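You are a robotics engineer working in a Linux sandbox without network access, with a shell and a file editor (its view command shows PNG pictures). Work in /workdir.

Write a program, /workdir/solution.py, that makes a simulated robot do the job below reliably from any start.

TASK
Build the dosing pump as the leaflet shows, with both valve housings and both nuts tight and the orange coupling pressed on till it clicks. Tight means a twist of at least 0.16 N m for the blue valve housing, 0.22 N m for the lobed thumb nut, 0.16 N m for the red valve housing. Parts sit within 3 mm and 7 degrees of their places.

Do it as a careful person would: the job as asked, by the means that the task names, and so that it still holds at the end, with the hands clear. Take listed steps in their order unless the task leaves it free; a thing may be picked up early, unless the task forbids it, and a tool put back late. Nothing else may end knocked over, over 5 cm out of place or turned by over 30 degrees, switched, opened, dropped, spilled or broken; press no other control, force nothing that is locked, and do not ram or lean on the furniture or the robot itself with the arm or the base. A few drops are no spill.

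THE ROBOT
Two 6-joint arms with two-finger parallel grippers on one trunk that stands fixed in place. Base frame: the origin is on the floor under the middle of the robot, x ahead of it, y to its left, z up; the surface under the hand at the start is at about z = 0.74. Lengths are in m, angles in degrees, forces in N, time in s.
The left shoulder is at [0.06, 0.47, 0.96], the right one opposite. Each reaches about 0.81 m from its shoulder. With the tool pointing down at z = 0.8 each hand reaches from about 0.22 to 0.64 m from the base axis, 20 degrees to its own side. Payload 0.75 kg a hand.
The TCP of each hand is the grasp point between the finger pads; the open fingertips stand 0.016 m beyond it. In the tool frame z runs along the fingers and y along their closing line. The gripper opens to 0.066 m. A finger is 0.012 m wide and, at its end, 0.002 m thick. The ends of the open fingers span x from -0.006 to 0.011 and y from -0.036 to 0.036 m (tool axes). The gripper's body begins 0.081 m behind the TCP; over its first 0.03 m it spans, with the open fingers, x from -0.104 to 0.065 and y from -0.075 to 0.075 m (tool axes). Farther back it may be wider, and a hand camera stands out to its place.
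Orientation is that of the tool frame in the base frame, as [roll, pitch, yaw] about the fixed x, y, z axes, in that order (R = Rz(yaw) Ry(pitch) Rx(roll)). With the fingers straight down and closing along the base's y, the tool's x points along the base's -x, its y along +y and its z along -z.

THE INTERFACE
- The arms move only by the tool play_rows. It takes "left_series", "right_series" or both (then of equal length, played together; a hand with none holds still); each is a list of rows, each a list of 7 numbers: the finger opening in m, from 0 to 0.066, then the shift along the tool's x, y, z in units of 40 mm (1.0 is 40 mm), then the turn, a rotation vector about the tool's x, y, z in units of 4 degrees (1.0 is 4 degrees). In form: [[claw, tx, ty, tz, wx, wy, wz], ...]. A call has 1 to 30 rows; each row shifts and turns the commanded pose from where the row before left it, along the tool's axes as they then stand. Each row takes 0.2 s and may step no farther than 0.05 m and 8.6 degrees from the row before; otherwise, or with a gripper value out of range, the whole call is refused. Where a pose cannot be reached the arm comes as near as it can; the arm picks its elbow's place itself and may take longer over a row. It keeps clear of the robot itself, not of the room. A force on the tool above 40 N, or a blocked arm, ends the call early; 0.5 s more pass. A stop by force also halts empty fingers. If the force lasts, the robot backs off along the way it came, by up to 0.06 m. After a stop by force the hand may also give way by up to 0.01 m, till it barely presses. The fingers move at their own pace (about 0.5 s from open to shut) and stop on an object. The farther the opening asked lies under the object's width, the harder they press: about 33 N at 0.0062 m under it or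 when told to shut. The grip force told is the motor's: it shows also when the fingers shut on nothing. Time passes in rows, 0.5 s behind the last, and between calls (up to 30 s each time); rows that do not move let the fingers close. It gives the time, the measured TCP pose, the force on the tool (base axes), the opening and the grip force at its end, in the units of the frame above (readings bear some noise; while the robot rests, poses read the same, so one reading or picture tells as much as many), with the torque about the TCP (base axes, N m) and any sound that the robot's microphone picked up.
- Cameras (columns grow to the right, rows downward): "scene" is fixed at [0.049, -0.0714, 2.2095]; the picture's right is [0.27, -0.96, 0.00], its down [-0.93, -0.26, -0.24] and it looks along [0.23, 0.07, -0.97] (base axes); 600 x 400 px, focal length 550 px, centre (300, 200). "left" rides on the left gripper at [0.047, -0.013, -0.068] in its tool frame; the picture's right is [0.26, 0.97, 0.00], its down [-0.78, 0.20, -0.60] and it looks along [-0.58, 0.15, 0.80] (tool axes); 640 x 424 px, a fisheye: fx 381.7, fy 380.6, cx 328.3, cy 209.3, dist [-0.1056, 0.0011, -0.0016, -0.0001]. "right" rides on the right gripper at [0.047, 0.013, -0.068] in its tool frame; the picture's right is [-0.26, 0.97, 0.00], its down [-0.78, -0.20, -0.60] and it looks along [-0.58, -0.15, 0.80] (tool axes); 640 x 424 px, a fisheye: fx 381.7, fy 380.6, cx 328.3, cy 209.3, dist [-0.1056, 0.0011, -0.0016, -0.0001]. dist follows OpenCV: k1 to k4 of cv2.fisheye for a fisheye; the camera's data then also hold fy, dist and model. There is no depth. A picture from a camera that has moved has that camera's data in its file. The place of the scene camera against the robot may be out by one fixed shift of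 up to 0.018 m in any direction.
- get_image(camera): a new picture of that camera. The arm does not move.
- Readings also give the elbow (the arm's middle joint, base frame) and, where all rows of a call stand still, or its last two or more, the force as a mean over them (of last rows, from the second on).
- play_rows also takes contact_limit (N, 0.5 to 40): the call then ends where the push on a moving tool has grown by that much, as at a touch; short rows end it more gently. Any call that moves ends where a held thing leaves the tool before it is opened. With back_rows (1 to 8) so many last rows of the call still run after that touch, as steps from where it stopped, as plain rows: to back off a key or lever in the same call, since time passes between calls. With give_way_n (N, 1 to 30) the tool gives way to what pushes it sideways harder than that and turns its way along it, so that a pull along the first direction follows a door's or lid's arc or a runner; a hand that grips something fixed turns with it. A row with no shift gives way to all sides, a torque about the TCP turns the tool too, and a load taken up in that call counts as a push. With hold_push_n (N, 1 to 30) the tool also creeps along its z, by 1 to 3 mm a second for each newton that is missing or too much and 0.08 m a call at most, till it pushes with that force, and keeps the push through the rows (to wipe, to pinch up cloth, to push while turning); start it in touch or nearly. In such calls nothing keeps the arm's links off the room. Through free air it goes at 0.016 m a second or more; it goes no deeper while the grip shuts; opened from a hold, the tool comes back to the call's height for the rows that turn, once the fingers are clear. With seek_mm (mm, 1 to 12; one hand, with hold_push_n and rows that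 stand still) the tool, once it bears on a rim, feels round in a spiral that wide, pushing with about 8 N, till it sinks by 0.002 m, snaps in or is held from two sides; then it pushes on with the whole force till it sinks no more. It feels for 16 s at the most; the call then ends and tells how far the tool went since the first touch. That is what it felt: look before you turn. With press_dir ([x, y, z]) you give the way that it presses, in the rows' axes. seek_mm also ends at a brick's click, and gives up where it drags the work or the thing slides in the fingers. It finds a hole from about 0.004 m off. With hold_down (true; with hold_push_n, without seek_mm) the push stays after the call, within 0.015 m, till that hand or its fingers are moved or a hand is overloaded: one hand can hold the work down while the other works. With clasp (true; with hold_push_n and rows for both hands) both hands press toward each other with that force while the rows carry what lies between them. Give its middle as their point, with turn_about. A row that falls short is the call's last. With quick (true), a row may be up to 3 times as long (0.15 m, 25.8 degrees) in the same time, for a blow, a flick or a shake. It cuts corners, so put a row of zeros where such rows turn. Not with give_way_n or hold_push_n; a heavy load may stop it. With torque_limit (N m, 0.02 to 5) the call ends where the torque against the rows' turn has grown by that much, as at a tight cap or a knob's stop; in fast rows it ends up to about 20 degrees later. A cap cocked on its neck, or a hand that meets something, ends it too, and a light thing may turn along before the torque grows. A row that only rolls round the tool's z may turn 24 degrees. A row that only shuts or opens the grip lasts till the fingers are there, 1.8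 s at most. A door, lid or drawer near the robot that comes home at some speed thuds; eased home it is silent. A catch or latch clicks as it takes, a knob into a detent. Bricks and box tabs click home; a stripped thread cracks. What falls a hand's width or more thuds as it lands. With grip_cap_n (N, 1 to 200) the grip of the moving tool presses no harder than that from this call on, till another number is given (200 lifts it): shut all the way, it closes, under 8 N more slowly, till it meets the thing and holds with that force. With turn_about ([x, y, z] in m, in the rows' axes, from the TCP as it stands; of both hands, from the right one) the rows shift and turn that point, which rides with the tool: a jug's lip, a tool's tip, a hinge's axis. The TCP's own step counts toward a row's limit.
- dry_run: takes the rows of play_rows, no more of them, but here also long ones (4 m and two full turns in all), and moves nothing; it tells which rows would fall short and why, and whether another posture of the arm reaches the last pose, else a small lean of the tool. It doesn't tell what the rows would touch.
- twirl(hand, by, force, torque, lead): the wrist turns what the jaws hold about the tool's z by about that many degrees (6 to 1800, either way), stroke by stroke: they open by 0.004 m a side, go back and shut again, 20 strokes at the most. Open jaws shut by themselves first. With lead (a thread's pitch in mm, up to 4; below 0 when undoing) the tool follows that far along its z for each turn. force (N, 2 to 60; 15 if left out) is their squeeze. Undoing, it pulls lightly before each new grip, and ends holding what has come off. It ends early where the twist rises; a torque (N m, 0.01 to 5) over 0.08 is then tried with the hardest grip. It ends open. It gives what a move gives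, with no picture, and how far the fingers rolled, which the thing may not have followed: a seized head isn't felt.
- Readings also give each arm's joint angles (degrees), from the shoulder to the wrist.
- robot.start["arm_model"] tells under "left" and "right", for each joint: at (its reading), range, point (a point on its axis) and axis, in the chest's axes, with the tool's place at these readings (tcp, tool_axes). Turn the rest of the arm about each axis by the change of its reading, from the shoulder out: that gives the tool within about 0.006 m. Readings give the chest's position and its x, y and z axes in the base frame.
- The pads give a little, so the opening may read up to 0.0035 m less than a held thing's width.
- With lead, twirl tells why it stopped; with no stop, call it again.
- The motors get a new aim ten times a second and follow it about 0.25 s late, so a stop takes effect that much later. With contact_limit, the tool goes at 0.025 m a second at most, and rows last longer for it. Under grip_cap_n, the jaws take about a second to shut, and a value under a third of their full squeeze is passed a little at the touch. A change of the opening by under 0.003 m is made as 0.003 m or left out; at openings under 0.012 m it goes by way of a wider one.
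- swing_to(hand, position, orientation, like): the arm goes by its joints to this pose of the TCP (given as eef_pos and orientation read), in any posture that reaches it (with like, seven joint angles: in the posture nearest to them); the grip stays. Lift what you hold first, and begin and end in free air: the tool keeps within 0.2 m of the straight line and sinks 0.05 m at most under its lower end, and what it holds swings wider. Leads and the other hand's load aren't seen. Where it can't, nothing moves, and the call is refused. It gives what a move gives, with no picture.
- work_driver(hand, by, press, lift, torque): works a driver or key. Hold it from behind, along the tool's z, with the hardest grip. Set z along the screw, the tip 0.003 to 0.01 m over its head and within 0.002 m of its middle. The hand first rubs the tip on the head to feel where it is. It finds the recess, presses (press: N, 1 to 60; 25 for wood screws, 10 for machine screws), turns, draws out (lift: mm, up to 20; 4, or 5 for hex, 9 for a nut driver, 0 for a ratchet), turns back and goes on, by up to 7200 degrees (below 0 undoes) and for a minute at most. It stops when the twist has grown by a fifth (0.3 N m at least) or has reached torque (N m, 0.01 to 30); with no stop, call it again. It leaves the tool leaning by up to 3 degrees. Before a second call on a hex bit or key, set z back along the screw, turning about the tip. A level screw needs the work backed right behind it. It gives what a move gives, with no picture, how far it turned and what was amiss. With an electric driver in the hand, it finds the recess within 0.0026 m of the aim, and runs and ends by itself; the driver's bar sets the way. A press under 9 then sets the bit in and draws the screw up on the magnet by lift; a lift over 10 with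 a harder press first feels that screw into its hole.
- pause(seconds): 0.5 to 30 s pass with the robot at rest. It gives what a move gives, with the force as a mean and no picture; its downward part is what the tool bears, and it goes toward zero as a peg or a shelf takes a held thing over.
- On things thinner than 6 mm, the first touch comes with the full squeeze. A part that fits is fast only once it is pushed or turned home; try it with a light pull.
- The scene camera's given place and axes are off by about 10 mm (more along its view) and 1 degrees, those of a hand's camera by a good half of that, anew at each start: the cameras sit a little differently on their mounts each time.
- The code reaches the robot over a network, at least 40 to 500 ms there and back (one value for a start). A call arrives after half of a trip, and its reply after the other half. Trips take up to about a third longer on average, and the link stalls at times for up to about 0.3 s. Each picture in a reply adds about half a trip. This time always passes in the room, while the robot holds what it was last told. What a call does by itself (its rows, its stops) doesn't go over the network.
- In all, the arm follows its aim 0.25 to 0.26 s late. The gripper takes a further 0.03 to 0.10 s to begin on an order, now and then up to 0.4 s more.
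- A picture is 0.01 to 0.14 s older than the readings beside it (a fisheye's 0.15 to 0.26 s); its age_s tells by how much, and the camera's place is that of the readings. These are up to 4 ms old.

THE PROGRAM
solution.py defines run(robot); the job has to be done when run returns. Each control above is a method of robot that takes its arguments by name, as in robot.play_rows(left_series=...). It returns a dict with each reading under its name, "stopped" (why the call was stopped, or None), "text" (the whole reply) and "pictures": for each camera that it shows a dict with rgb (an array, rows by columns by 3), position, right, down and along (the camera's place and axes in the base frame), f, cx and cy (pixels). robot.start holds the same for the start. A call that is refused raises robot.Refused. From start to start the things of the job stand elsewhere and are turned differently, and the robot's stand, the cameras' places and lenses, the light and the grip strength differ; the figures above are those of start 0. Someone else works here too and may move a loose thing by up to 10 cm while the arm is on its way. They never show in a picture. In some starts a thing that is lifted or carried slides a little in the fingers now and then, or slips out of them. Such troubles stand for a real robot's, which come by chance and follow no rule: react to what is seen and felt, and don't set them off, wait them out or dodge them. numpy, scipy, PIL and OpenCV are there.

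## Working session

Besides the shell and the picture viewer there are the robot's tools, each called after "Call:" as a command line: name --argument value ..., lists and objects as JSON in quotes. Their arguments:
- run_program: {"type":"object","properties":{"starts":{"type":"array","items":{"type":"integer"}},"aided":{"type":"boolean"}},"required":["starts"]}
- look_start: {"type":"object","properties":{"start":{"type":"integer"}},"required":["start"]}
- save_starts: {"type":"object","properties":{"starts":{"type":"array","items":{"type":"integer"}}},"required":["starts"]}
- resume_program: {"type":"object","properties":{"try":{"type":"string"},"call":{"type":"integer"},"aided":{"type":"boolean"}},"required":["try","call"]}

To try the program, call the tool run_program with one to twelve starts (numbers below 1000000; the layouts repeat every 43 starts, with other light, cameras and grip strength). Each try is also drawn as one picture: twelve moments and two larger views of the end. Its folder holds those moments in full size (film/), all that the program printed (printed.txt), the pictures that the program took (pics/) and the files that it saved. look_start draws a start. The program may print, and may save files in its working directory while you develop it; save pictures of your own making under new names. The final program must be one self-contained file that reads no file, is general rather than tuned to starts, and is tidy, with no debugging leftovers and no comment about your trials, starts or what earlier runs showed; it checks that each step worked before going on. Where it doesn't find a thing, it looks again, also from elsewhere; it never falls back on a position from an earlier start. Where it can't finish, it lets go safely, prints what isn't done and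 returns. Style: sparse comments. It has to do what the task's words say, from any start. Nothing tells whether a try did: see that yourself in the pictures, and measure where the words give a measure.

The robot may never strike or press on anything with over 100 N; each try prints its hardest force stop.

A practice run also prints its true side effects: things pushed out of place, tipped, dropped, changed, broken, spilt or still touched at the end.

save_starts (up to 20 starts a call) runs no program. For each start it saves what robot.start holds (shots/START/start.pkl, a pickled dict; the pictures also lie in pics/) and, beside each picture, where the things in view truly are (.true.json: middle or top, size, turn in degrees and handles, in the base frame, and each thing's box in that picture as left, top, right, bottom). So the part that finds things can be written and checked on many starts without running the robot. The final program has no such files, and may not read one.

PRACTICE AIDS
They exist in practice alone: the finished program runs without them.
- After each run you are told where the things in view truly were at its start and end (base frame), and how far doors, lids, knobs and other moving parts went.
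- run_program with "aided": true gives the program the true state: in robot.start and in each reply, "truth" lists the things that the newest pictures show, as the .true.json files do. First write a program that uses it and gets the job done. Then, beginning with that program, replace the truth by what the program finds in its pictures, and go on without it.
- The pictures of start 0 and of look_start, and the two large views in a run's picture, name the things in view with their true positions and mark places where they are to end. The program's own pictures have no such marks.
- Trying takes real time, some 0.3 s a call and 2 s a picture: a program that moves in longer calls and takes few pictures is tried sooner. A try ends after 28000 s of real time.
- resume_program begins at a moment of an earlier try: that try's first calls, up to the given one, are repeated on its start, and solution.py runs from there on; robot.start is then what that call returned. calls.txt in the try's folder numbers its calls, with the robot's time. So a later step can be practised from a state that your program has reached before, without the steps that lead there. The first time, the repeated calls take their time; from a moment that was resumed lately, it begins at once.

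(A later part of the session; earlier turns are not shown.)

```bash
cd /workdir; sed -n 305,455p src/h_job.py
```

```text
        favour, support, body.pose = track(view, Body(body.kind, body.pose, arm.traced), self.around(body), hinge, most)
        d = gap(arm.grasp, inv(view.tool) @ body.pose)
        note('  hold %.1f' % arm.opening, 'n', len(arm.traced.P), 'support %.2f fav %.2f' % (support, favour), d[:3].round(1), (d[3:] / DEG).round(1), 'est lean %.1f foot' % (lean(body.pose) / DEG), body.pose[:3, 3].round(1))
        if favour > 0.24 or support < 0.5:
            snap('slid', view, self.bodies)
        arm.hold(body, view.tool)
        return view

    def let_go(self, arm, body):
        arm.held = None
        arm.relax()
        arm.grip(GRIPS[body.kind][0] + 9)

    def goal(self, arm, site):
        """The thing's pose at the site that suits the hand's grip on it, and how far short of it the fingers get."""
        for short in (0, 1.5, 3, 4.5, 6):
            cost, spin = site.best(arm, shifted(inv(arm.grasp), short * site.pose[2, :3]))
            if cost < np.inf:
                return site.pose @ frame(R=rot_z(spin)), short
        raise Trouble(f'the {NAMES[arm.held.kind]} sits badly in the fingers')

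    def set_down(self, arm, site):
        body, (goal, _) = arm.held, self.goal(arm, site)
        self.go(arm, shifted(goal, 25 * UP) @ inv(arm.grasp))
        view, there = self.check_hold(arm), Body(body.kind, goal)
        P = np.vstack([at_height(ring(r) + there.middle[:2], TABLE) for r in np.arange(6, body.shape.radius + 14, 4)])
        bare = view.pick(view.colour['mat'], view.project(P[view.shows(P, self.bodies)]))
        note('  bare %.2f of %d' % (bare.mean() if len(bare) else -1, len(bare)))
        if (~bare).sum() < 0.2 * len(bare) + 8:
            arm.approach(shifted(goal, UP) @ inv(arm.grasp), arm.grasp[:3, 3], 2.5); arm.trace = []
            arm.press(1, rows=3)
        note('  touch', where(self, arm, goal))
        off = gap(goal, arm.pose @ arm.grasp)[:3]
        if off[2] > 6:
            snap('taken', view, self.bodies)
            self.taken.append(there)
            arm.rise(25)
            raise Trouble(f'the place for the {NAMES[body.kind]} is not free')
        body.pose = shifted(goal, off * [1, 1, 0])
        self.let_go(arm, body)
        arm.rise(hover(body.kind, body.pose))

    def put_back(self, arm):
        body = arm.held
        room = Room(self.ground, self.around(body) + self.taken)
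        for site in sum(open_sites(room, body, body.middle, [arm.side]), []):
            if site.best(arm, shifted(inv(arm.grasp), 4 * site.pose[2, :3]))[0] < 30:
                return self.set_down(arm, site)
        raise Trouble(f'no room to put the {NAMES[body.kind]} down')

    def drag_base(self, shift):
        boss = Body('boss', self.spot(0, DECK))
        for _ in range(4):
            site = self.start(boss, self.room())
            if not self.unblock(site):
                break
        move = Move(self.arms, site, site)
        if move.cost == np.inf:
            raise Trouble('the base cannot be gripped')
        arm, (width, _, squeeze) = move.arm, GRIPS['boss']
        for _ in range(2):
            self.go(arm, shifted(self.spot(0, DECK) @ move.grip, 30 * UP), width + 16)
            if self.find_base(arm, self.look(arm)):
                break
        arm.approach(self.spot(0, DECK) @ move.grip, move.pad); arm.trace = []
        arm.grip(0, grip_cap_n=squeeze)
        start = arm.pose
        if grips(arm, boss):
            arm.tow(shift)
        note('DRAG', shift.round(), arm.name, arm.opening, gap(start, arm.pose)[:3].round(1), arm.force)
        self.move_base(shifted(self.base.pose, gap(start, arm.pose)[:3] * [1, 1, 0]))
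        self.let_go(arm, boss)
        arm.rise(30)
        self.find_base(arm, self.look(arm))

    # Choosing what to take, and making room

    def foreseen(self, kind):
        """The parts on the base as they will be when the things of this kind have been fitted."""
        return [Body(k, self.spot(y, STEPS[k][1])) for k in KINDS[:KINDS.index(kind) + 1] for y in self.todo[k]]

    def site(self, kind, y, room):
        _, home, _, clear = STEPS[kind]
        return Site(kind, self.spot(y, home), room, clear - home)

    def start(self, body, room):
        return Site(body.kind, plain(body), room, shunned=body.tried)

    def ease(self, body, others):
        return self.start(body, Room(self.ground, others)).ease(self.arms)

    def ease_at(self, body, kind):
        """How hard the thing will be to get at during the step for this kind."""
        waiting = [b for b in self.loose if b is not body and KINDS.index(b.kind) >= KINDS.index(kind)]
        return self.ease(body, waiting + self.around(*self.loose) + self.foreseen(kind))

    def relay(self, body, move):
        note('RELAY', body.kind, move.arm.name, 'cost %.1f' % move.cost, 'at', body.middle.round(), 'to', move.site.pose[:3, 3].round(), 'lean %.0f' % (lean(move.site.pose) / DEG))
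        self.pick(body, move)
        self.set_down(move.arm, move.site)
        body.tried = []

    def stow(self, body, *shunned):
        """Moves a thing to an open place, neither before the base nor by the shunned; tells whether there was a way."""
        goal = self.site(body.kind, STEPS[body.kind][0][0], self.room(*self.loose, *self.fitted))
        kept_free = [Body('base', self.origin @ frame((-x, 0, 0))) for x in (0, 60, 120)]
        room = Room(self.ground, self.bodies + self.foreseen(body.kind) + kept_free + list(shunned))
        move = first_move(self.arms, body, self.start(body, self.room(body)), goal, room, False)
        if move:
            self.relay(body, move)
        return move is not None

    def unblock(self, site, *without):
        """Moves the loose thing that is most in the hand's way at a site; tells whether one was."""
        def ease(*gone):
            return site.among(self.room(*without, *gone)).ease(self.arms)

        now = ease()
        if now < 13 or not ease(*self.loose) < now - 4:
            return False
        near = sorted((b for b in self.loose if b not in without), key=lambda b: length(b.middle - site.pose[:3, 3]))[:6]
        near.sort(key=lambda b: (ease(b), -ease(*(other for other in self.loose if other is not b))))
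        return any(self.stow(b) for b in near[:3])

    def make_way(self, body):
        """Moves a neighbour, or else the bare base, that keeps the hand from a thing."""
        if self.ease(body, self.around(*self.loose)) < np.inf:
            return self.unblock(self.start(body, self.room(body)), body)
        if not self.todo['seal']:
            return False
        options, bench = [], Room(self.ground, [body])
        for size, angle in product((20, 35, 50, 65), np.arange(90, 271, 22.5) * DEG):
            shift = size * rot_z(angle)[:, 0]
            way = [Body('base', shifted(self.base.pose, t * shift)) for t in (0.5, 1)]
            if not bench.meets(way):
                swept = Room(np.zeros_like(self.ground), way)
                blockers = [b for b in self.loose if b is not body and swept.meets([b])]
                cost = self.ease(body, way[1:] + self.fitted) + size / 20 + 3 * len(blockers)
                options.append((cost, shift, way, blockers))
        cost, shift, way, blockers = min(options, key=front, default=(np.inf, None, None, None))
        if cost == np.inf or not all(self.stow(b, *way) for b in blockers):
            return False
        self.drag_base(shift)
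        self.stow(body)
        return True

    def clear_ahead(self, kind):
        """Moves the parts to open places that would be hard to get at once the pump has grown by this step."""
        for body in list(self.loose):
            for _ in range(3):
                if self.ease_at(body, body.kind) < 13:
```

```bash
cd /workdir; cat src/d_arm.py src/f_room.py
```

```text
# ---------------------------------------------------------------- arms

UPPER_ARM, FOREARM, HAND = np.array([59.55, 0, 300.0]), 300.0, 200.0
JOINT_LOW = np.array([-170, -95, 20, -150, 12, -168]) * DEG
JOINT_HIGH = np.array([170, 67.5, 165, 150, 122, 168]) * DEG
FRICTION = np.array([0.12, 1.0, 0.4, 0.1, 0.2, 0.15]) * DEG
STIR = np.array([0.05, 0.1, 0.13, 0.2, 0.15, 0.2]) * DEG
# How far the camera's mount, the joints' zeros and the arm's foot may be off.
ARM_DOUBT = np.r_[spread(7, 0.5), np.array([0.6, 0.6, 0.6, 1.5, 1.5, 3]) * DEG, spread(5, 0.5)]
OPEN = 66.0
# The joints' stiffness in N mm per radian, and that of the whole arm against an upward push in N per mm.
JOINT_SPRING, STIFFNESS = np.array([140, 200, 300, 100, 160, 100]) * 1e3, 0.7


class Arm:
    def __init__(self, robot, name):
        self.robot, self.name = robot, name
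        self.side = 1 if name == 'left' else -1
        start = robot.start
        self.shoulder = (np.array(start['arm_model'][name]['point'][1]) + start['chest position']) * 1000
        self.error, self.calibrated, self.mount = np.zeros(18), False, None
        self.lag, self.trace = np.zeros(6), []
        self.asked, self.held, self.grasp, self.first_grasp, self.traced = OPEN, None, None, None, None
        self.note(start)

    def note(self, reply):
        self.reply = reply
        axes = Rotation.from_euler('xyz', reply[self.name + '_orientation'], degrees=True).as_matrix()
        self.read = frame(np.array(reply[self.name + '_eef_pos']) * 1000, axes)
        signs = np.array([-self.side, 1, 1, -self.side, 1, -self.side])
        self.joints = np.array(reply[self.name + '_joint angles'])[[0, 1, 3, 4, 5, 6]] * signs * DEG
        fine = self.motor_joints(self.read)
        if fine is not None and abs(fine - self.joints).max() < 0.3 * DEG:
            self.joints = fine
        self.opening = reply[self.name + '_grip_width'] * 1000
        self.force, self.moment = np.array(reply[self.name + '_wrist_force']), np.array(reply[self.name + '_moment'])
        return reply

    @property
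    def pose(self):
        return self.true_pose(self.read, self.joints)

    @property
    def azimuth(self):
        return wrap(heading(self.pose[:, 1]) - np.pi / 2)

    @property
    def tilt(self):
        along = rot_z(-self.azimuth) @ self.pose[:3, 2]
        return np.arctan2(along[0], -along[2])

    # Kinematics: motor_ is what the readings say, true_ has the calibration applied.

    def chain(self, q):
        turret = rot_z(q[0])
        forearm = turret @ rot_y(q[1] + q[2])
        rolled = forearm @ rot_z(q[3])
        tool = rolled @ rot_y(q[4]) @ rot_z(q[5])
        elbow = self.shoulder + turret @ rot_y(q[1]) @ UPPER_ARM
        wrist = elbow + FOREARM * forearm[:, 2]
        points = np.array([self.shoulder, self.shoulder, elbow, wrist, wrist, wrist])
        axes = np.array([UP, turret[:, 1], turret[:, 1], forearm[:, 2], rolled[:, 1], tool[:, 2]])
        return frame(wrist + HAND * tool[:, 2], tool), points, axes

    def motor_pose(self, q):
        return self.chain(q)[0]

    def motor_joints(self, T):
        w = T[:3, 3] - HAND * T[:3, 2] - self.shoulder
        upper, kink = length(UPPER_ARM), np.arctan2(UPPER_ARM[0], UPPER_ARM[2])
        c = (w @ w - upper ** 2 - FOREARM ** 2) / (2 * upper * FOREARM)
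        if abs(c) > 1:
            return None
        bend = np.arccos(c)
        lift = np.arctan2(length(w[:2]), w[2]) - np.arctan2(FOREARM * np.sin(bend), upper + FOREARM * c)
        M = (rot_z(heading(w)) @ rot_y(lift + bend)).T @ T[:3, :3]
        return np.array([heading(w), lift - kink, bend + kink, heading(M[:, 2]), lean(M), np.arctan2(M[2, 1], -M[2, 0])])

    def jacobian(self, q, point):
        _, points, axes = self.chain(q)
        return np.hstack([cross(axes, point - points), axes]).T

    def foot(self):
        return nudged(frame(self.shoulder), self.error[12:]) @ frame(-self.shoulder)

    def camera(self):
        return nudged(self.mount, self.error[:6])

    def true_at(self, q):
        return self.foot() @ self.motor_pose(q + self.error[6:12])

    def true_pose(self, read, q):
        return self.true_at(q) @ inv(self.motor_pose(q)) @ read

    def camera_slopes(self, view):
        """How the camera of this view moves with each of the errors."""
        error, slopes = self.error, []
        for step in np.eye(18) * 1e-4:
            self.error = error + step
            slopes.append(gap(view.pose, self.true_pose(view.read, view.joints) @ self.camera()) / 1e-4)
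        self.error = error
        return np.array(slopes).T

    def solve(self, T):
        """The joint readings at which the tool truly is at T, or None."""
        q = self.motor_joints(inv(self.foot()) @ T)
        if q is None:
            return None
        q = q - self.error[6:12]
        return q if (q > JOINT_LOW).all() and (q < JOINT_HIGH).all() else None

    # Motion. A joint moves only once its command leads it by its friction; lag is that lead.

    def band(self, q):
        reach = length((self.motor_pose(q)[:3, 3] - self.shoulder)[:2])
        return FRICTION * np.r_[1, np.clip(0.25 + reach / 620, 0.6, 1.25), 1, 1, 1, 1]

    def series(self, poses):
        steps = [inv(A) @ B for A, B in zip(poses, poses[1:])]
        return {self.name + '_series': [
            [self.asked / 1000, *(s[:3, 3] / 40).tolist(), *(rotvec(s[:3, :3]) / DEG / 4).tolist()] for s in steps]}

    def rows(self, poses, **options):
        for i in range(0, len(poses) - 1, 30):
            self.note(self.robot.play_rows(**self.series(poses[i:i + 31]), **options))
            if self.reply['stopped'] or 'out of reach' in self.reply['text']:
                return False
        return True

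    def allows(self, path):
        """Whether the robot would follow these joint readings without meeting itself."""
        path = np.array([self.joints, *path])
        along = np.r_[0, np.cumsum(abs(np.diff(path, axis=0)).max(1) + 1e-6)]
        poses = [self.motor_pose(np.array([np.interp(s, along, q) for q in path.T])) for s in np.linspace(0, along[-1], 31)]
        try:
            return 'fall short' not in self.robot.dry_run(**self.series(poses))['text']
        except self.robot.Refused:
            return False

    def command(self, aims, speed=40.0, rest=0, **options):
        """Takes the command through these joint angles, speed mm a row at the most."""
        last = self.joints + self.lag
        poses = [self.motor_pose(last)]
        for aim in aims:
            count = 1
            while True:
                part = [self.motor_pose(q) for q in np.linspace(last, aim, count + 1)]
                steps = np.array([gap(A, B) for A, B in zip(part, part[1:])])
                excess = max(length(steps[:, :3]).max() / speed, length(steps[:, 3:]).max() / (8.4 * DEG))
                if excess <= 1:
                    break
                count = int(count * excess) + 1
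            poses += part[1:]
            last = aim
        done = self.rows(poses + poses[-1:] * rest, **options)
        self.lag = (last - self.joints) * done
        return done

    def settle_lag(self, before):
        """A joint that has moved since then is led by just its friction."""
        moved, band = self.joints - before, self.band(self.joints)
        stirred = abs(moved) > STIR * np.where(moved * self.lag < 0, 4, 1)
        self.lag = np.where(stirred, np.sign(moved) * band, np.clip(self.lag, -1.3 * band, 1.3 * band))

    def drive(self, path, free=True, **options):
        """Runs through these joint readings."""
        aims, lag, last = [], self.lag, self.joints
        for q in path:
            lag = np.where(abs(q - last) > 0.1 * DEG, np.sign(q - last) * self.band(q), lag)
            aims.append(q + lag)
            last = q
        done = self.command(aims, **options)
        if done and free:
            self.lag = lag
        return done

    def step(self, miss, point, sink):
        """One small move: down by sink with the whole arm, and by miss mostly with the wrist."""
        care = np.r_[1, 1, 0.5, np.ones(3) * 0.5 / DEG]
        effort = np.array([0.7, 4, 3, 0.2, 0.2, 0.1]) / DEG / (1 + abs(sink))
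        A = self.jacobian(self.joints, point) * care[:, None]
        fall = np.linalg.solve(A.T @ A + np.eye(6) * (0.03 / DEG) ** 2, A[2] * care[2] * -sink)
        move = fall + np.linalg.solve(A.T @ A + np.diag(effort ** 2), A.T @ (miss * care))
        if move[1] * fall[1] < 0:
            move[1] = 0
        way = np.sign(np.r_[move[0], fall[1], move[2:]])
        slack = np.maximum(0.7 * self.band(self.joints) - way * self.lag, 0)
        slack *= np.r_[0.5, 1, 0.7, 0.5, 0.5, 0.5] * np.minimum(abs(move) / (0.1 * DEG) + np.eye(6)[1], 1)
        before = self.joints
        done = self.command([self.joints + self.lag + move + way * slack], speed=12)
        self.settle_lag(before)
        return done

    def approach(self, goal, point, within=1.2):
        """Comes down onto the goal in shrinking steps, minding most the point given in the tool's axes."""
        lowest, pushed, waited = np.inf, 0.0, 0
        for _ in range(30):
            here = self.pose
            miss = np.r_[apply(goal, point) - apply(here, point), gap(here, goal)[3:]]
            aside, above = length(miss[:2]), -miss[2]
            self.trace.append(np.r_[miss[:3], miss[3:] / DEG].round(1))
            if above < -4:
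                self.rise(6 - above)
                lowest = np.inf
                continue
            astray = aside > within * (1 + waited / 4) or length(miss[3:]) > 2 * DEG
            if above < 0.7 and not astray:
                return True
            if above < lowest - 0.5:
                lowest, pushed = above, 0.0
            if pushed > (7 if self.held else 16) or aside > 40 or waited > 5:
                break
            sink = min(0.55 * above + 0.5, 30)
            if astray:
                sink = max(min(sink, 0.7 * above - 0.5 * aside), 0.05)
                waited += sink < 1
            pushed += sink
            if not self.step(0.7 * miss * [1, 1, 0, 1, 1, 1], apply(here, point), sink):
                break
        return False

    def rise(self, height):
        top = shifted(self.pose, height * UP)
        for _ in range(10):
            miss = gap(self.pose, top)
            if miss[2] < 4 or not self.step(0.6 * miss * [1, 1, 0, 1, 1, 1], self.pose[:3, 3], -min(miss[2], 35)):
                return

    def swing(self, centre, angle, **options):
        """Turns the tool about the upright through centre, as far as it reaches."""
        angles = np.linspace(0, angle, int(abs(angle) / (8 * DEG)) + 2)[1:]
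        path = list(takewhile(lambda q: q is not None, (self.solve(swung(self.pose, centre, a)) for a in angles)))
        if not path:
            raise Trouble('a turn is out of reach')
        return self.drive(path, free=self.asked > 0, **options)

    def tow(self, shift):
        """Drags what the fingers hold along the bench, then takes the pull off."""
        goal = shifted(self.pose, shift)
        for _ in range(20):
            miss = gap(self.pose, goal)
            aim = self.solve(nudged(self.pose, miss * min(0.6, 8 / length(miss[:3]))))
            if length(miss[:2]) < 4 or aim is None or not self.command([aim + self.lag], speed=6):
                break
        self.command([self.joints])

    def down(self):
        """Straight down in the axes of the commanded pose."""
        return (self.motor_pose(self.joints + self.lag)[:3, :3].T @ -UP).tolist()

    def press(self, force, rows=3, **options):
        """Lets the robot push straight down by feel."""
        before = self.joints
        self.rows([np.eye(4)] * (rows + 1), hold_push_n=force, press_dir=self.down(), **options)
        self.settle_lag(before)
        if 'now the measured one' in self.reply['text']:
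            self.lag = np.zeros(6)

    def bear(self, force, point):
        """Pushes hard and straight down with a point of the tool: each joint is led as far as its load asks."""
        missing = (self.force - force * UP) * [0.6, 0.6, 1]
        lead = self.jacobian(self.joints, apply(self.read, point))[:3].T @ missing / JOINT_SPRING
        return self.command([self.joints + self.lag + lead], speed=12, rest=3)

    def relax(self):
        """Takes the push off, so that the hand does not drop when it lets go."""
        ease = 0.5 * self.band(self.joints) * np.eye(6)[1]
        excess = np.clip((self.force[2] - 3) / STIFFNESS, 0, 30)
        aim, lag = self.motor_joints(shifted(self.motor_pose(self.joints + self.lag), excess * UP)), self.lag
        if aim is not None:
            self.command([aim - ease])
            self.lag = lag - ease

    def grip(self, opening, rows=1, **options):
        self.asked = float(np.clip(opening, 0, OPEN))
        before = self.joints
        self.rows([np.eye(4)] * (rows + 1), **options)
        self.lag = self.lag + before - self.joints

    def hold(self, body, tool):
        """Notes how the thing sits in the tool; the fingers centre what they grip from outside."""
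        self.held, self.grasp = body, inv(tool) @ body.pose
        if body.kind != 'seal':
            aside = apply(self.grasp, GRIPS[body.kind][1] * UP)[1]
            self.grasp[1, 3] += np.clip(aside, -0.5, 0.5) - aside

    def look(self):
        time.sleep(0.35)
        picture = self.robot.get_image(camera=self.name)['pictures'][self.name]
        if self.mount is None:
            self.mount = inv(self.read) @ camera_frame(picture)
        view = View(self, picture)
        if self.held:
            self.held.pose = view.tool @ self.grasp
        return view

    def home(self):
        return np.array([self.side * 15, -18, 112, 0, 86, 0]) * DEG

    def survey_poses(self, variant=0):
        """Views over this arm's half of the bench, with the wrist turned many ways."""
        dx, dy, turn = ((0, 0, 0), (-45, 40, 35), (25, -45, -30))[variant % 3]
        for x, y, z, azimuth, tilt, roll in (
                (240, 400, 975, 15, -14, 0), (250, 520, 975, 20, -12, 0), (430, 520, 975, -35, 0, 15), (500, 330, 975, 10, 12, -15),
                (450, 170, 975, -25, 15, 12), (390, 60, 965, -60, 5, -10), (270, 90, 975, 5, -12, 0),
                (300, 190, 975, -100, -5, 15), (330, 330, 975, -70, -15, -15), (400, 230, 965, 55, -5, 10)):
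            axes = pointing(self.side * (azimuth + turn) * DEG, tilt * DEG) @ rot([self.side * roll * DEG, 0, 0])
            T = frame((x + dx, self.side * (y + dy), z), axes)
            if self.solve(T) is not None:
                yield T


# ---------------------------------------------------------------- room for the hand

CELL, CORNER, CELLS = 2.0, np.array([60.0, -780.0]), (430, 780)
PLATFORM = np.array([176.0, 0, 832.0])
MARGINS = (1, 3, 5, 8, 12, 18)


def block(xs, ys, zs, step=6.0):
    grid = np.meshgrid(*[np.linspace(a, b, int((b - a) / step) + 2) for a, b in (xs, ys, zs)])
    P = np.stack(grid, -1).reshape(-1, 3)
    return P[((P == P.min(0)) | (P == P.max(0))).any(1)]


PAD_CORNERS = np.array([[-6, 0, 16], [11, 0, 16]])
HAND_POINTS = np.vstack([block((-37, 30), (-75, 75), (-111, -81)), block((-104, -37), (-20, 20), (-111, -86)),
                         block((30, 65), (-25, 25), (-105, -70)), block((-42, 42), (-45, 45), (-220, -111), 9)])
FINGER_POINTS = np.vstack([(piece[:4] + (piece[4:8] - piece[:4]) * t).T @ [(1 - a) * (1 - b), (1 - a) * b, a * (1 - b), a * b]
                           for piece in (FINGER[0], FINGER[1][[0, 1, 2, 3, 8, 9, 10, 11]], FINGER[1][8:])
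                           for t in np.linspace(0, 1, 13)
                           for a in np.linspace(0, 1, 7) for b in np.linspace(0, 1, 3)] + [PAD_CORNERS])


def hand_points(opening):
    return np.vstack([HAND_POINTS, on_finger(FINGER_POINTS, 1, opening), on_finger(FINGER_POINTS, -1, opening)])


def cell(P):
    i = ((P[..., :2] - CORNER) / CELL + 0.5).astype(int)
    return np.clip(i[..., 0], 0, CELLS[0] - 1), np.clip(i[..., 1], 0, CELLS[1] - 1)


def disc(radius):
    return cv2.getStructuringElement(cv2.MORPH_ELLIPSE, (2 * int(round(radius / CELL)) + 1,) * 2)


def stamp(heights, body):
    for prism in body.shape.prisms:
        P = apply(body.pose, prism.corners)
        mask = np.zeros(CELLS, np.uint8)
        cv2.fillConvexPoly(mask, cv2.convexHull(np.int32((P[:, :2] - CORNER)[:, ::-1] / CELL * 8)), 1, shift=3)
        heights[mask > 0] = np.maximum(heights[mask > 0], P[:, 2].max())


def bare_mat(views):
    P = np.dstack([*(np.mgrid[:CELLS[0], :CELLS[1]] * CELL + CORNER[:, None, None]), np.full(CELLS, TABLE)])
    seen, bare = np.zeros(CELLS), np.zeros(CELLS)
    for view in views:
        uv = view.project(P)
        clear = view.within(uv) & ~view.pick(view.hidden, uv)
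        seen += clear
        bare += clear & view.pick(view.colour['mat'], uv)
    return (bare > 0) & (bare >= 0.2 * seen)


def clutter(mat, bodies):
    """Heights for what covers the mat besides the parts: low for small things, a steep wall for large ones."""
    parts = np.zeros(CELLS, np.float32)
    for body in bodies:
        stamp(parts, body)
    on_bench = np.maximum.accumulate(cv2.morphologyEx(np.uint8(mat), cv2.MORPH_OPEN, disc(8)), 0) > 0
    covered = np.uint8(on_bench & ~mat & (cv2.dilate(parts, disc(8)) == 0))
    wall = cv2.distanceTransform(cv2.morphologyEx(covered, cv2.MORPH_OPEN, disc(30)), cv2.DIST_L2, 5) * CELL
    ground = np.float32(TABLE + np.minimum(4 * wall, 260) + 6 * cv2.morphologyEx(covered, cv2.MORPH_OPEN, disc(4)))
    ground[~on_bench] = TABLE - 1
    ground[:cell(PLATFORM)[0]] = PLATFORM[2]
    return ground


class Room:
    """A height map of all that stands on the bench, widened by each of the margins."""

    def __init__(self, ground, bodies):
        heights = ground.copy()
        for body in bodies:
            stamp(heights, body)
        self.maps = [cv2.dilate(heights, disc(margin)) for margin in MARGINS]

    def clearance(self, T, points):
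        """The widest margin that the hand keeps; close to the fingertips less is asked for underneath."""
        P = apply(T, points)
        at, leeway = cell(P), 0.25 * (16 - points[:, 2])
        kept = 0
        for margin, heights in zip(MARGINS, self.maps):
            if (P[:, 2] - heights[at] < np.minimum(margin, leeway)).any():
                break
            kept = margin
        return kept

    def meets(self, bodies):
        """Whether any of these things would stand on, or close by, something in the room."""
        heights = np.zeros(CELLS, np.float32)
        for body in bodies:
            stamp(heights, body)
        return (self.maps[2][heights > 0] > TABLE).any()

    def passable(self, arm, path, points):
        for a, b in zip(path, path[1:]):
            for q in np.linspace(a, b, int(abs(b - a).max() / (1.5 * DEG)) + 2):
                P = apply(arm.true_at(q), points)
                if (P[:, 2] < self.maps[-2][cell(P)] + 14).any():
                    return False
        return True

    def rising(self, arm, T, points):
        """Joint readings above T, step by step; at the end of its reach the hand leans as it rises."""
        out, axis = [], rot_z(heading(T[:3, 3] - arm.shoulder))[:, 1]
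        for _ in range(12):
            for angle in (0, -4, 4, -8, 8, -12):
                above = frame(T[:3, 3] + 20 * UP, rot(angle * DEG * axis) @ T[:3, :3])
                q = arm.solve(above)
                if q is not None and (angle == 0 or self.clearance(above, points) > 3):
                    break
            else:
                break
            T = above
            out.append(q)
        return out

    def route(self, arm, goal, points):
        """Joint readings that lead up, across and down onto the goal."""
        end = arm.solve(goal)
        if end is None:
            raise Trouble('a place is out of reach')
        up, down = ([q] + self.rising(arm, T, points) for q, T in ((arm.joints, arm.pose), (end, goal)))
        home, choices = arm.home(), []
        for i in range(len(up)):
            for j in range(len(down)):
                if self.passable(arm, [up[i]] * 2, points) and self.passable(arm, [down[j]] * 2, points):
                    choices.append((i, j))
        for pull in (0, 0.25, 0.5, 1):
            for i, j in sorted(choices, key=lambda c: sum(c) + 0.1 * abs(c[0] - c[1]))[::2]:
                drawn = [q + pull * (home - q) * [0, 1, 1, 0, 0, 0] for q in (up[i], down[j])] if pull else []
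                path = up[1:i + 1][::-2][::-1] + drawn + down[j:0:-2] + [end]
                if self.passable(arm, [up[i], *drawn, down[j]], points):
                    if arm.allows(path):
                        return path
                    break
        raise Trouble('no free way for the hand')
```

```bash
cd /workdir; cat src/b_shapes.py src/e_find.py
```

```text
# ---------------------------------------------------------------- shapes

def ring(r, y=0.0, lobes=0.0, n=40):
    a = np.arange(n) * 2 * np.pi / n
    r = r + lobes * np.cos(5 * a)
    return np.c_[r * np.cos(a), y + r * np.sin(a)]


def oblong(x, y):
    return np.array([[x, y], [-x, y], [-x, -y], [x, -y]], float)


def at_height(poly, z):
    return np.c_[poly, np.full(len(poly), float(z))]


class Prism:
    def __init__(self, poly, z0, z1, bevel=0.3):
        self.poly, self.z0, self.z1, self.bevel = poly, z0, z1, bevel
        along = unit(np.roll(poly, -1, 0) - poly)
        self.normal = np.c_[along[:, 1], -along[:, 0]]
        self.offset = (self.normal * poly).sum(1)
        self.outward = unit(self.normal + np.roll(self.normal, 1, 0))
        self.corners = np.vstack([at_height(poly, z0), at_height(poly, z1)])

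    def edges(self, eye):
        front = self.normal @ eye[:2] > self.offset
        out = []
        for z, bevel, whole in ((self.z0 + 0.3, 0.3, eye[2] < self.z0), (self.z1 - self.bevel, self.bevel, eye[2] > self.z1)):
            p = at_height(self.poly - bevel * self.outward, z)
            out.append(np.stack([p, np.roll(p, -1, 0)], 1)[front | whole])
        if self.z1 - self.z0 < 4.5:
            return out[1:]
        limb = self.poly[front != np.roll(front, 1)]
        return out + [np.stack([at_height(limb, self.z0 + 1), at_height(limb, self.z1 - 1)], 1)]

    def hides(self, eye, P, margin):
        normal = np.vstack([at_height(self.normal, 0), UP, -UP])
        room = np.r_[self.offset, self.z1, -self.z0] + margin - P @ normal.T
        rate = (eye - P) @ normal.T
        t = room / np.where(abs(rate) < 1e-9, 1e-9, rate)
        return np.where(rate < 0, t, 0).max(1).clip(0) < np.where(rate >= 0, t, 1).min(1).clip(None, 1)


class Shape:
    """Upright prisms, with the rims of holes and other marks as closed lines."""

    def __init__(self, prisms, marks=(), ball=0.0):
        self.prisms, self.marks, self.ball = prisms, list(marks), ball
        self.corners = np.vstack([p.corners for p in prisms])
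        self.height = self.corners[:, 2].max()
        self.radius = length(self.corners[:, :2]).max()
        self.area = cv2.contourArea(cv2.convexHull(np.float32(self.corners @ rot_y(0.5)[:2].T)))

    def edges(self, eye):
        if self.ball:
            d = eye - self.ball * UP
            rim = at_height(ring(self.ball), 0) @ (rot_z(heading(d)) @ rot_y(np.arccos(unit(d)[2]))).T
            rim += self.ball * UP
            return np.stack([rim, np.roll(rim, -1, 0)], 1)
        out = [e for p in self.prisms for e in p.edges(eye)]
        return np.vstack(out + [np.stack([m, np.roll(m, -1, 0)], 1) for m in self.marks])

    def hides(self, eye, P, margin):
        return np.any([p.hides(eye, P, margin) for p in self.prisms], 0)

    def outline(self, eye, step):
        """Points and directions along the edges that show from the eye."""
        P, along = sample(self.edges(eye), step)
        if self.ball:
            return P, along
        seen = ~self.hides(eye, P + 1.5 * unit(eye - P), -0.3)
        return P[seen], along[seen]


def sample(edges, step):
    d = edges[:, 1] - edges[:, 0]
    size = length(d)
    end = np.cumsum(size)
    s = np.arange(step / 2, end[-1], step)
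    i = np.searchsorted(end, s)
    return edges[i, 1] - d[i] * ((end[i] - s) / size[i])[:, None], unit(d[i])


def turned(*steps, bore=0.0):
    """A round shape from its steps (radius, bottom, top, bevel)."""
    prisms = [Prism(ring(r), *rest) for r, *rest in steps]
    return Shape(prisms, [at_height(ring(bore), prisms[-1].z1)] if bore else [])


def label(y):
    return np.array([[-30.1, y + s * 18.3, z] for s, z in ((1, 5.3), (1, 24), (-1, 24), (-1, 5.3))])


PORT_Y, ROD_Y, DECK, PORT_TOP, BOSS_TOP, ROD_TOP = 102.4, 48.1, 27.0, 40.3, 42.0, 149.3

SHAPES = {
    'base': Shape([Prism(oblong(30, 128.3), 3.5, DECK), Prism(ring(16.7), DECK, BOSS_TOP, 1)]
                  + [Prism(ring(15.8, s * PORT_Y), DECK, PORT_TOP, 1) for s in (1, -1)]
                  + [Prism(ring(3.8, s * ROD_Y, n=16), DECK, ROD_TOP, 1) for s in (1, -1)],
                  [at_height(ring(5.5), BOSS_TOP), label(104.8), label(-104.8)]),
    'boss': turned((16.7, 0, BOSS_TOP - DECK)),
    'seat': turned((12.2, 0, 16.2), (8.6, 15.8, 20.4)),
    'ball': Shape([Prism(ring(5), 0, 16), Prism(ring(7.7), 4, 12)], ball=7.9),
    'cage': turned((12.1, 0, 23.3), bore=4.2),
    'blue': turned((20.9, 0, 44.7), (17.6, 47, 50.4)),
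    'red': turned((20.9, 0, 44.7), (17.6, 47, 50.4), (5, 50.4, 68)),
    'seal': turned((22.5, 0, 7.5, 0.4), bore=17.2),
    'barrel': turned((21.5, 0, 74.5), bore=17.7),
    'piston': turned((16.7, 0, 19), (5.8, 19, 119.5), (4.2, 119.5, 131)),
    'gland': turned((16.5, 0, 7.7), (21.8, 7.7, 15.7), (11.8, 15.7, 34.2), bore=6.2),
    'yoke': Shape([Prism(oblong(21.2, 64.2), 0, 10)],
                  [at_height(ring(r, y), 10) for r, y in ((12.4, 0), (4.5, ROD_Y), (4.5, -ROD_Y))]),
    'spacer': turned((10.1, 0, 11.3), bore=4.6),
    'nut': Shape([Prism(ring(8.6), 0, 12.5), Prism(ring(15.3, lobes=1.4), 12.5, 24, 0.5)]),
    'sleeve': turned((11, 0, 22.2), bore=6.4),
    'coupling': turned((11, 0, 12), (6.9, 12, 18.2), (11, 18.2, 26.3, 1)),
}

# A finger in tool axes, with y counted outward from its tip, as two convex pieces.
FINGER = [np.array([[x, y, z] for z, xs, ys in piece for x in xs for y in ys], float) for piece in (
    ((16, (-1, 10), (0, 1.5)), (-42, (-26, 21), (3, 21))),
    ((-42, (-26, 21), (3, 21)), (-50, (-31, 27), (3.5, 23)), (-62, (-33, 27), (4, 25)), (-80, (-26, 20), (5, 25))))]


def on_finger(P, side, opening):
    return (P + [0, opening / 2, 0]) * [1, side, 1]


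class Body:
    def __init__(self, kind, pose, shape=None):
        self.kind, self.pose, self.shape = kind, pose, shape or SHAPES[kind]
        self.turned, self.tight, self.tried = 0.0, False, []

    @property
    def middle(self):
        return apply(self.pose, self.shape.height / 2 * UP)


def joined(base, parts):
    """One shape for the base and the parts that stand on it."""
    prisms, marks = list(base.shape.prisms), list(base.shape.marks)
    for part in parts:
        p = apply(inv(base.pose), part.pose[:3, 3])
        prisms += [Prism(q.poly + p[:2], q.z0 + p[2], q.z1 + p[2], q.bevel) for q in part.shape.prisms]
        marks += [mark + p for mark in part.shape.marks]
    return Shape(prisms, marks)


# ---------------------------------------------------------------- finding things

# kind: how many there are, their colour
STOCK = {'cage': (2, 'teal'), 'coupling': (1, 'orange'), 'sleeve': (1, 'yellow'), 'spacer': (2, 'yellow'),
         'nut': (2, 'dark'), 'seal': (1, 'blue'), 'blue': (1, 'blue'), 'red': (1, 'red'), 'base': (1, 'pale'),
         'yoke': (1, 'pale'), 'gland': (1, 'pale'), 'piston': (1, 'pale'), 'barrel': (1, 'pale'),
         'seat': (2, 'pale'), 'ball': (2, 'pale')}
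NAMES = {kind: kind + ' housing' * (kind in ('blue', 'red')) for kind in STOCK}
LANDMARKS = ('cage', 'coupling', 'sleeve', 'spacer', 'nut', 'seal', 'gland', 'seat')
FLAT = np.array([15, 15, 0.01, 1e-4, 1e-4, 0.3])


def standing(p, yaw=0.0):
    return frame((p[0], p[1], TABLE), rot_z(yaw))


def lying(kind, p, yaw):
    shape, axes = SHAPES[kind], rot_z(yaw) @ rot_y(np.pi / 2)
    return frame(np.array([p[0], p[1], TABLE + shape.radius]) - axes[:, 2] * shape.prisms[0].z1 / 2, axes)


class Patch:
    """How well a thing's silhouette agrees with the colours of one picture."""

    def __init__(self, view, body):
        self.share = self.score = self.weight = self.clear = self.own = 0.0
        self.gone = False
        uv = view.project(apply(body.pose, body.shape.corners))
        if not view.within(view.project(body.middle), -30):
            return
        band = int(np.clip(4 / view.scale(body.middle), 3, 12))
        origin = np.int32(uv.min(0)) - band - 2
        size = np.int32(uv.max(0)) + band + 3 - origin
        shape = np.zeros(size[::-1], np.uint8)
        prisms = body.shape.prisms[:1] if body.kind in ('red', 'base') else body.shape.prisms
        for prism in prisms:
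            view.paint(shape, apply(body.pose, prism.corners), origin, bent=len(prism.poly) == 4)
        if body.kind == 'seal':
            holes = [np.zeros_like(shape) for _ in range(2)]
            for hole, z in zip(holes, (1, body.shape.height - 1)):
                view.paint(hole, apply(body.pose, body.shape.marks[0] * [1, 1, 0] + z * UP), origin)
            shape &= 1 - (holes[0] & holes[1])
        around = cv2.dilate(shape, cv2.getStructuringElement(cv2.MORPH_ELLIPSE, (2 * band + 1,) * 2)) > shape
        open_, own, mat = (crop(m, origin, size) for m in
                           (~view.hidden, view.colour[STOCK[body.kind][1]], view.colour['mat']))
        inside, around = (shape > 0) & open_, around & open_
        if inside.sum() < 15 or around.sum() < 15:
            return
        self.share, self.clear, self.own = inside.sum() / shape.sum(), mat[around].mean(), own[inside].mean()
        self.score = (self.own + 1 - mat[inside].mean()) / 2 - own[around].mean() - 0.3 * (1 - self.clear)
        self.gone = min(self.share, self.clear, mat[inside].mean()) > 0.93 and view.scale(body.middle) < 0.9
        self.weight = self.share ** 2 / view.scale(body.middle) if self.share > 0.4 else 0.0


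def crop(mask, origin, size):
    out = np.zeros(size[::-1], bool)
    low, high = np.maximum(origin, 0), np.minimum(origin + size, mask.shape[::-1])
    if (high > low).all():
        out[low[1] - origin[1]:high[1] - origin[1], low[0] - origin[0]:high[0] - origin[0]] = \
            mask[low[1]:high[1], low[0]:high[0]]
    return out


def agreement(views, body):
    """The silhouette's score over the pictures, minding most those in which nothing is in the way."""
    patches = [Patch(view, body) for view in views]
    weight = np.array([p.weight * (0.15 + p.clear) for p in patches])
    return weight @ [p.score for p in patches] / (weight.sum() + 0.05)


def climb(views, body, steps):
    """Slides and turns the thing on the bench to where its silhouette agrees best."""
    views = sorted(views, key=lambda view: -Patch(view, body).weight)[:5]
    moves = [np.eye(6)[0], np.eye(6)[1]]
    if body.kind in ('base', 'yoke', 'red'):
        moves.append(np.eye(6)[5] / body.shape.radius)
    best = agreement(views, body)
    for step in steps:
        for _ in range(8):
            before = best
            for move in moves:
                for sign in (1, -1):
                    middle = frame(body.middle)
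                    trial = Body(body.kind, nudged(middle, sign * step * move) @ inv(middle) @ body.pose)
                    score = agreement(views, trial)
                    if score > best:
                        best, body.pose = score, trial.pose
                        break
            if best == before:
                break
    return best


def guesses(view, kind):
    """Places where a patch of the picture might be a thing of this kind, with their scores."""
    shape = SHAPES[kind]
    mask = cv2.morphologyEx(np.uint8(view.colour[STOCK[kind][1]] & ~view.hidden), cv2.MORPH_CLOSE, np.ones((3, 3)))
    out = []
    for contour in cv2.findContours(mask, cv2.RETR_LIST, cv2.CHAIN_APPROX_NONE)[0]:
        moments = cv2.moments(contour)
        if moments['m00'] < 25 or cv2.contourArea(contour, True) > 0:
            continue
        z = TABLE + {'base': 20, 'red': 21, 'piston': 40}.get(kind, shape.height / 2)
        p = view.ground(np.array([moments['m10'], moments['m01']]) / moments['m00'], z)
        area = moments['m00'] * view.scale(p) ** 2 / shape.area
        if not (185 < p[0] < 850 and abs(p[1]) < 750 and 0.25 < area < 3):
            continue
        rim = view.ground(contour[:, 0], z)[:, :2]
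        if kind in ('base', 'yoke'):
            centre, sides, angle = cv2.minAreaRect(np.float32(rim))
            yaw = wrap(2 * (angle * DEG + (sides[0] > sides[1]) * np.pi / 2)) / 2
            poses = [standing(centre, yaw)] + [standing(p, yaw * DEG) for yaw in range(-75, 91, 15)]
        elif kind == 'red':
            poses = [standing(p)] + [lying(kind, p, yaw * DEG) for yaw in range(0, 180, 15)]
        elif kind == 'piston':
            foot = view.ground(contour[:, 0], TABLE)
            near = foot[length(foot - view.eye).argmin()]
            poses = [standing(near + shape.radius * unit((near - view.eye) * [1, 1, 0]))]
        else:
            poses = [standing(p)]
        body = max((Body(kind, pose) for pose in poses), key=lambda b: Patch(view, b).score)
        patch = Patch(view, body)
        if patch.score > 0.15 and patch.clear > 0.3:
            out.append((patch, body))
    return out


def apart(a, b):
    """Whether two things on the bench leave each other room."""
    for one, other in ((a, b), (b, a)):
        prism = one.shape.prisms[0]
        p = apply(inv(one.pose), other.middle)
        if lean(one.pose) < 0.5 and (prism.normal @ p[:2] - prism.offset).max() < 8:
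            return False
    return length((a.middle - b.middle)[:2]) > 20


def search(views, kinds, known=()):
    """The things of these kinds that the pictures show, best first."""
    found = []
    for kind in kinds:
        tried = []
        for patch, body in sorted((g for view in views for g in guesses(view, kind)), key=lambda g: -g[0].score):
            if len(tried) > 12 or any(length(body.middle - p) < 6 for p in tried):
                continue
            tried.append(body.middle)
            if all(apart(body, other) for other in known) and agreement(views, body) > 0.1:
                climb(views, body, (8, 3, 1) if kind in ('base', 'yoke', 'piston') else (2, 1))
                tried.append(body.middle)
                found.append((agreement(views, body), body))
    chosen = []
    for score, body in sorted(found, key=lambda f: -f[0]):
        body.score = score
        others = list(known) + chosen
        if (score > 0.3 and body.middle[0] > 185 and sum(b.kind == body.kind for b in others) < STOCK[body.kind][0]
                and all(apart(body, other) for other in others)):
            chosen.append(body)
    return chosen


# ---------------------------------------------------------------- calibration

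def landmarks(views):
    """Things seen in several pictures, each with its edges there; needs no calibration."""
    groups = []
    seen = [(patch.score, view, body) for view in views for kind in LANDMARKS for patch, body in guesses(view, kind)
            if patch.score > 0.55 and patch.share > 0.9]
    taken = []
    for _, view, body in sorted(seen, key=lambda s: -s[0]):
        if any(view is v and not apart(body, b) for v, b in taken):
            continue
        taken.append((view, body))
        sight = fit([view], body, FLAT)[0]
        for first, sights in groups:
            if first.kind == body.kind and length(first.middle - body.middle) < 35:
                sights.append(sight)
                break
        else:
            groups.append((body, [sight]))
    return [group for group in groups if len(group[1]) > 1]


def adjust(arms, groups, widths):
    """Finds the arms' errors and the things' places that agree best with the edges seen."""
    views = list({id(s.view): s.view for _, sights in groups for s in sights}.values())
    for width in widths:
        size = 18 * len(arms) + 6 * len(groups) + 6 * len(views)
        prior = np.r_[np.tile(ARM_DOUBT, len(arms)), np.tile(FLAT * [9, 9, 1, 1, 1, 1], len(groups)),
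                      np.tile(spread(0.25, 0.06), len(views))] ** -2
        H, b = np.diag(prior), np.zeros(size)
        b[:18 * len(arms)] = -np.concatenate([arm.error for arm in arms]) * prior[:18 * len(arms)]
        slopes = [view.arm.camera_slopes(view) for view in views]
        for k, (body, sights) in enumerate(groups):
            for sight in sights:
                sight.reweigh(body.pose, width)
                dH, db = sight.equations(body.pose)
                v, a = views.index(sight.view), arms.index(sight.view.arm)
                lever = -np.eye(6)
                lever[:3, 3:] = cross(np.eye(3), sight.view.eye - body.pose[:3, 3]).T
                J = np.hstack([lever @ slopes[v], np.eye(6), lever])
                at = np.r_[18 * a + np.arange(18), 18 * len(arms) + 6 * k + np.arange(6),
                           size - 6 * len(views) + 6 * v + np.arange(6)]
                trust = 2 / np.sqrt(len(sight.P) / 8 + 1)
                H[np.ix_(at, at)] += trust * J.T @ dH @ J
                b[at] += trust * J.T @ db
        x = np.linalg.solve(H, b)
        for a, arm in enumerate(arms):
            arm.error = arm.error + x[18 * a:18 * a + 18]
        for k, (body, _) in enumerate(groups):
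            body.pose = nudged(body.pose, x[18 * len(arms) + 6 * k:][:6])
        for view in views:
            view.locate()


def calibrate(arms, views):
    """Works out the arms' errors from the pictures; tells the things that they show."""
    if not arms[0].calibrated:
        adjust(arms, landmarks(views), (40, 20, 10, 6, 4, 2, 1.5))
    for arm in arms:
        arm.calibrated = True
    for reaches in ((6, 4), (3, 2)):
        for view in views:
            view.settle()
        found = search(views, list(STOCK))
        for reach in reaches:
            groups = [(b, [Sight.of(v, b, reach, found) for v in views if v.within(v.project(b.middle), -60)])
                      for b in found if b.kind not in ('red', 'ball', 'nut')]
            adjust(arms, [(b, [s for s in sights if len(s.P) > 8]) for b, sights in groups], (reach, reach / 2))
    return found
```

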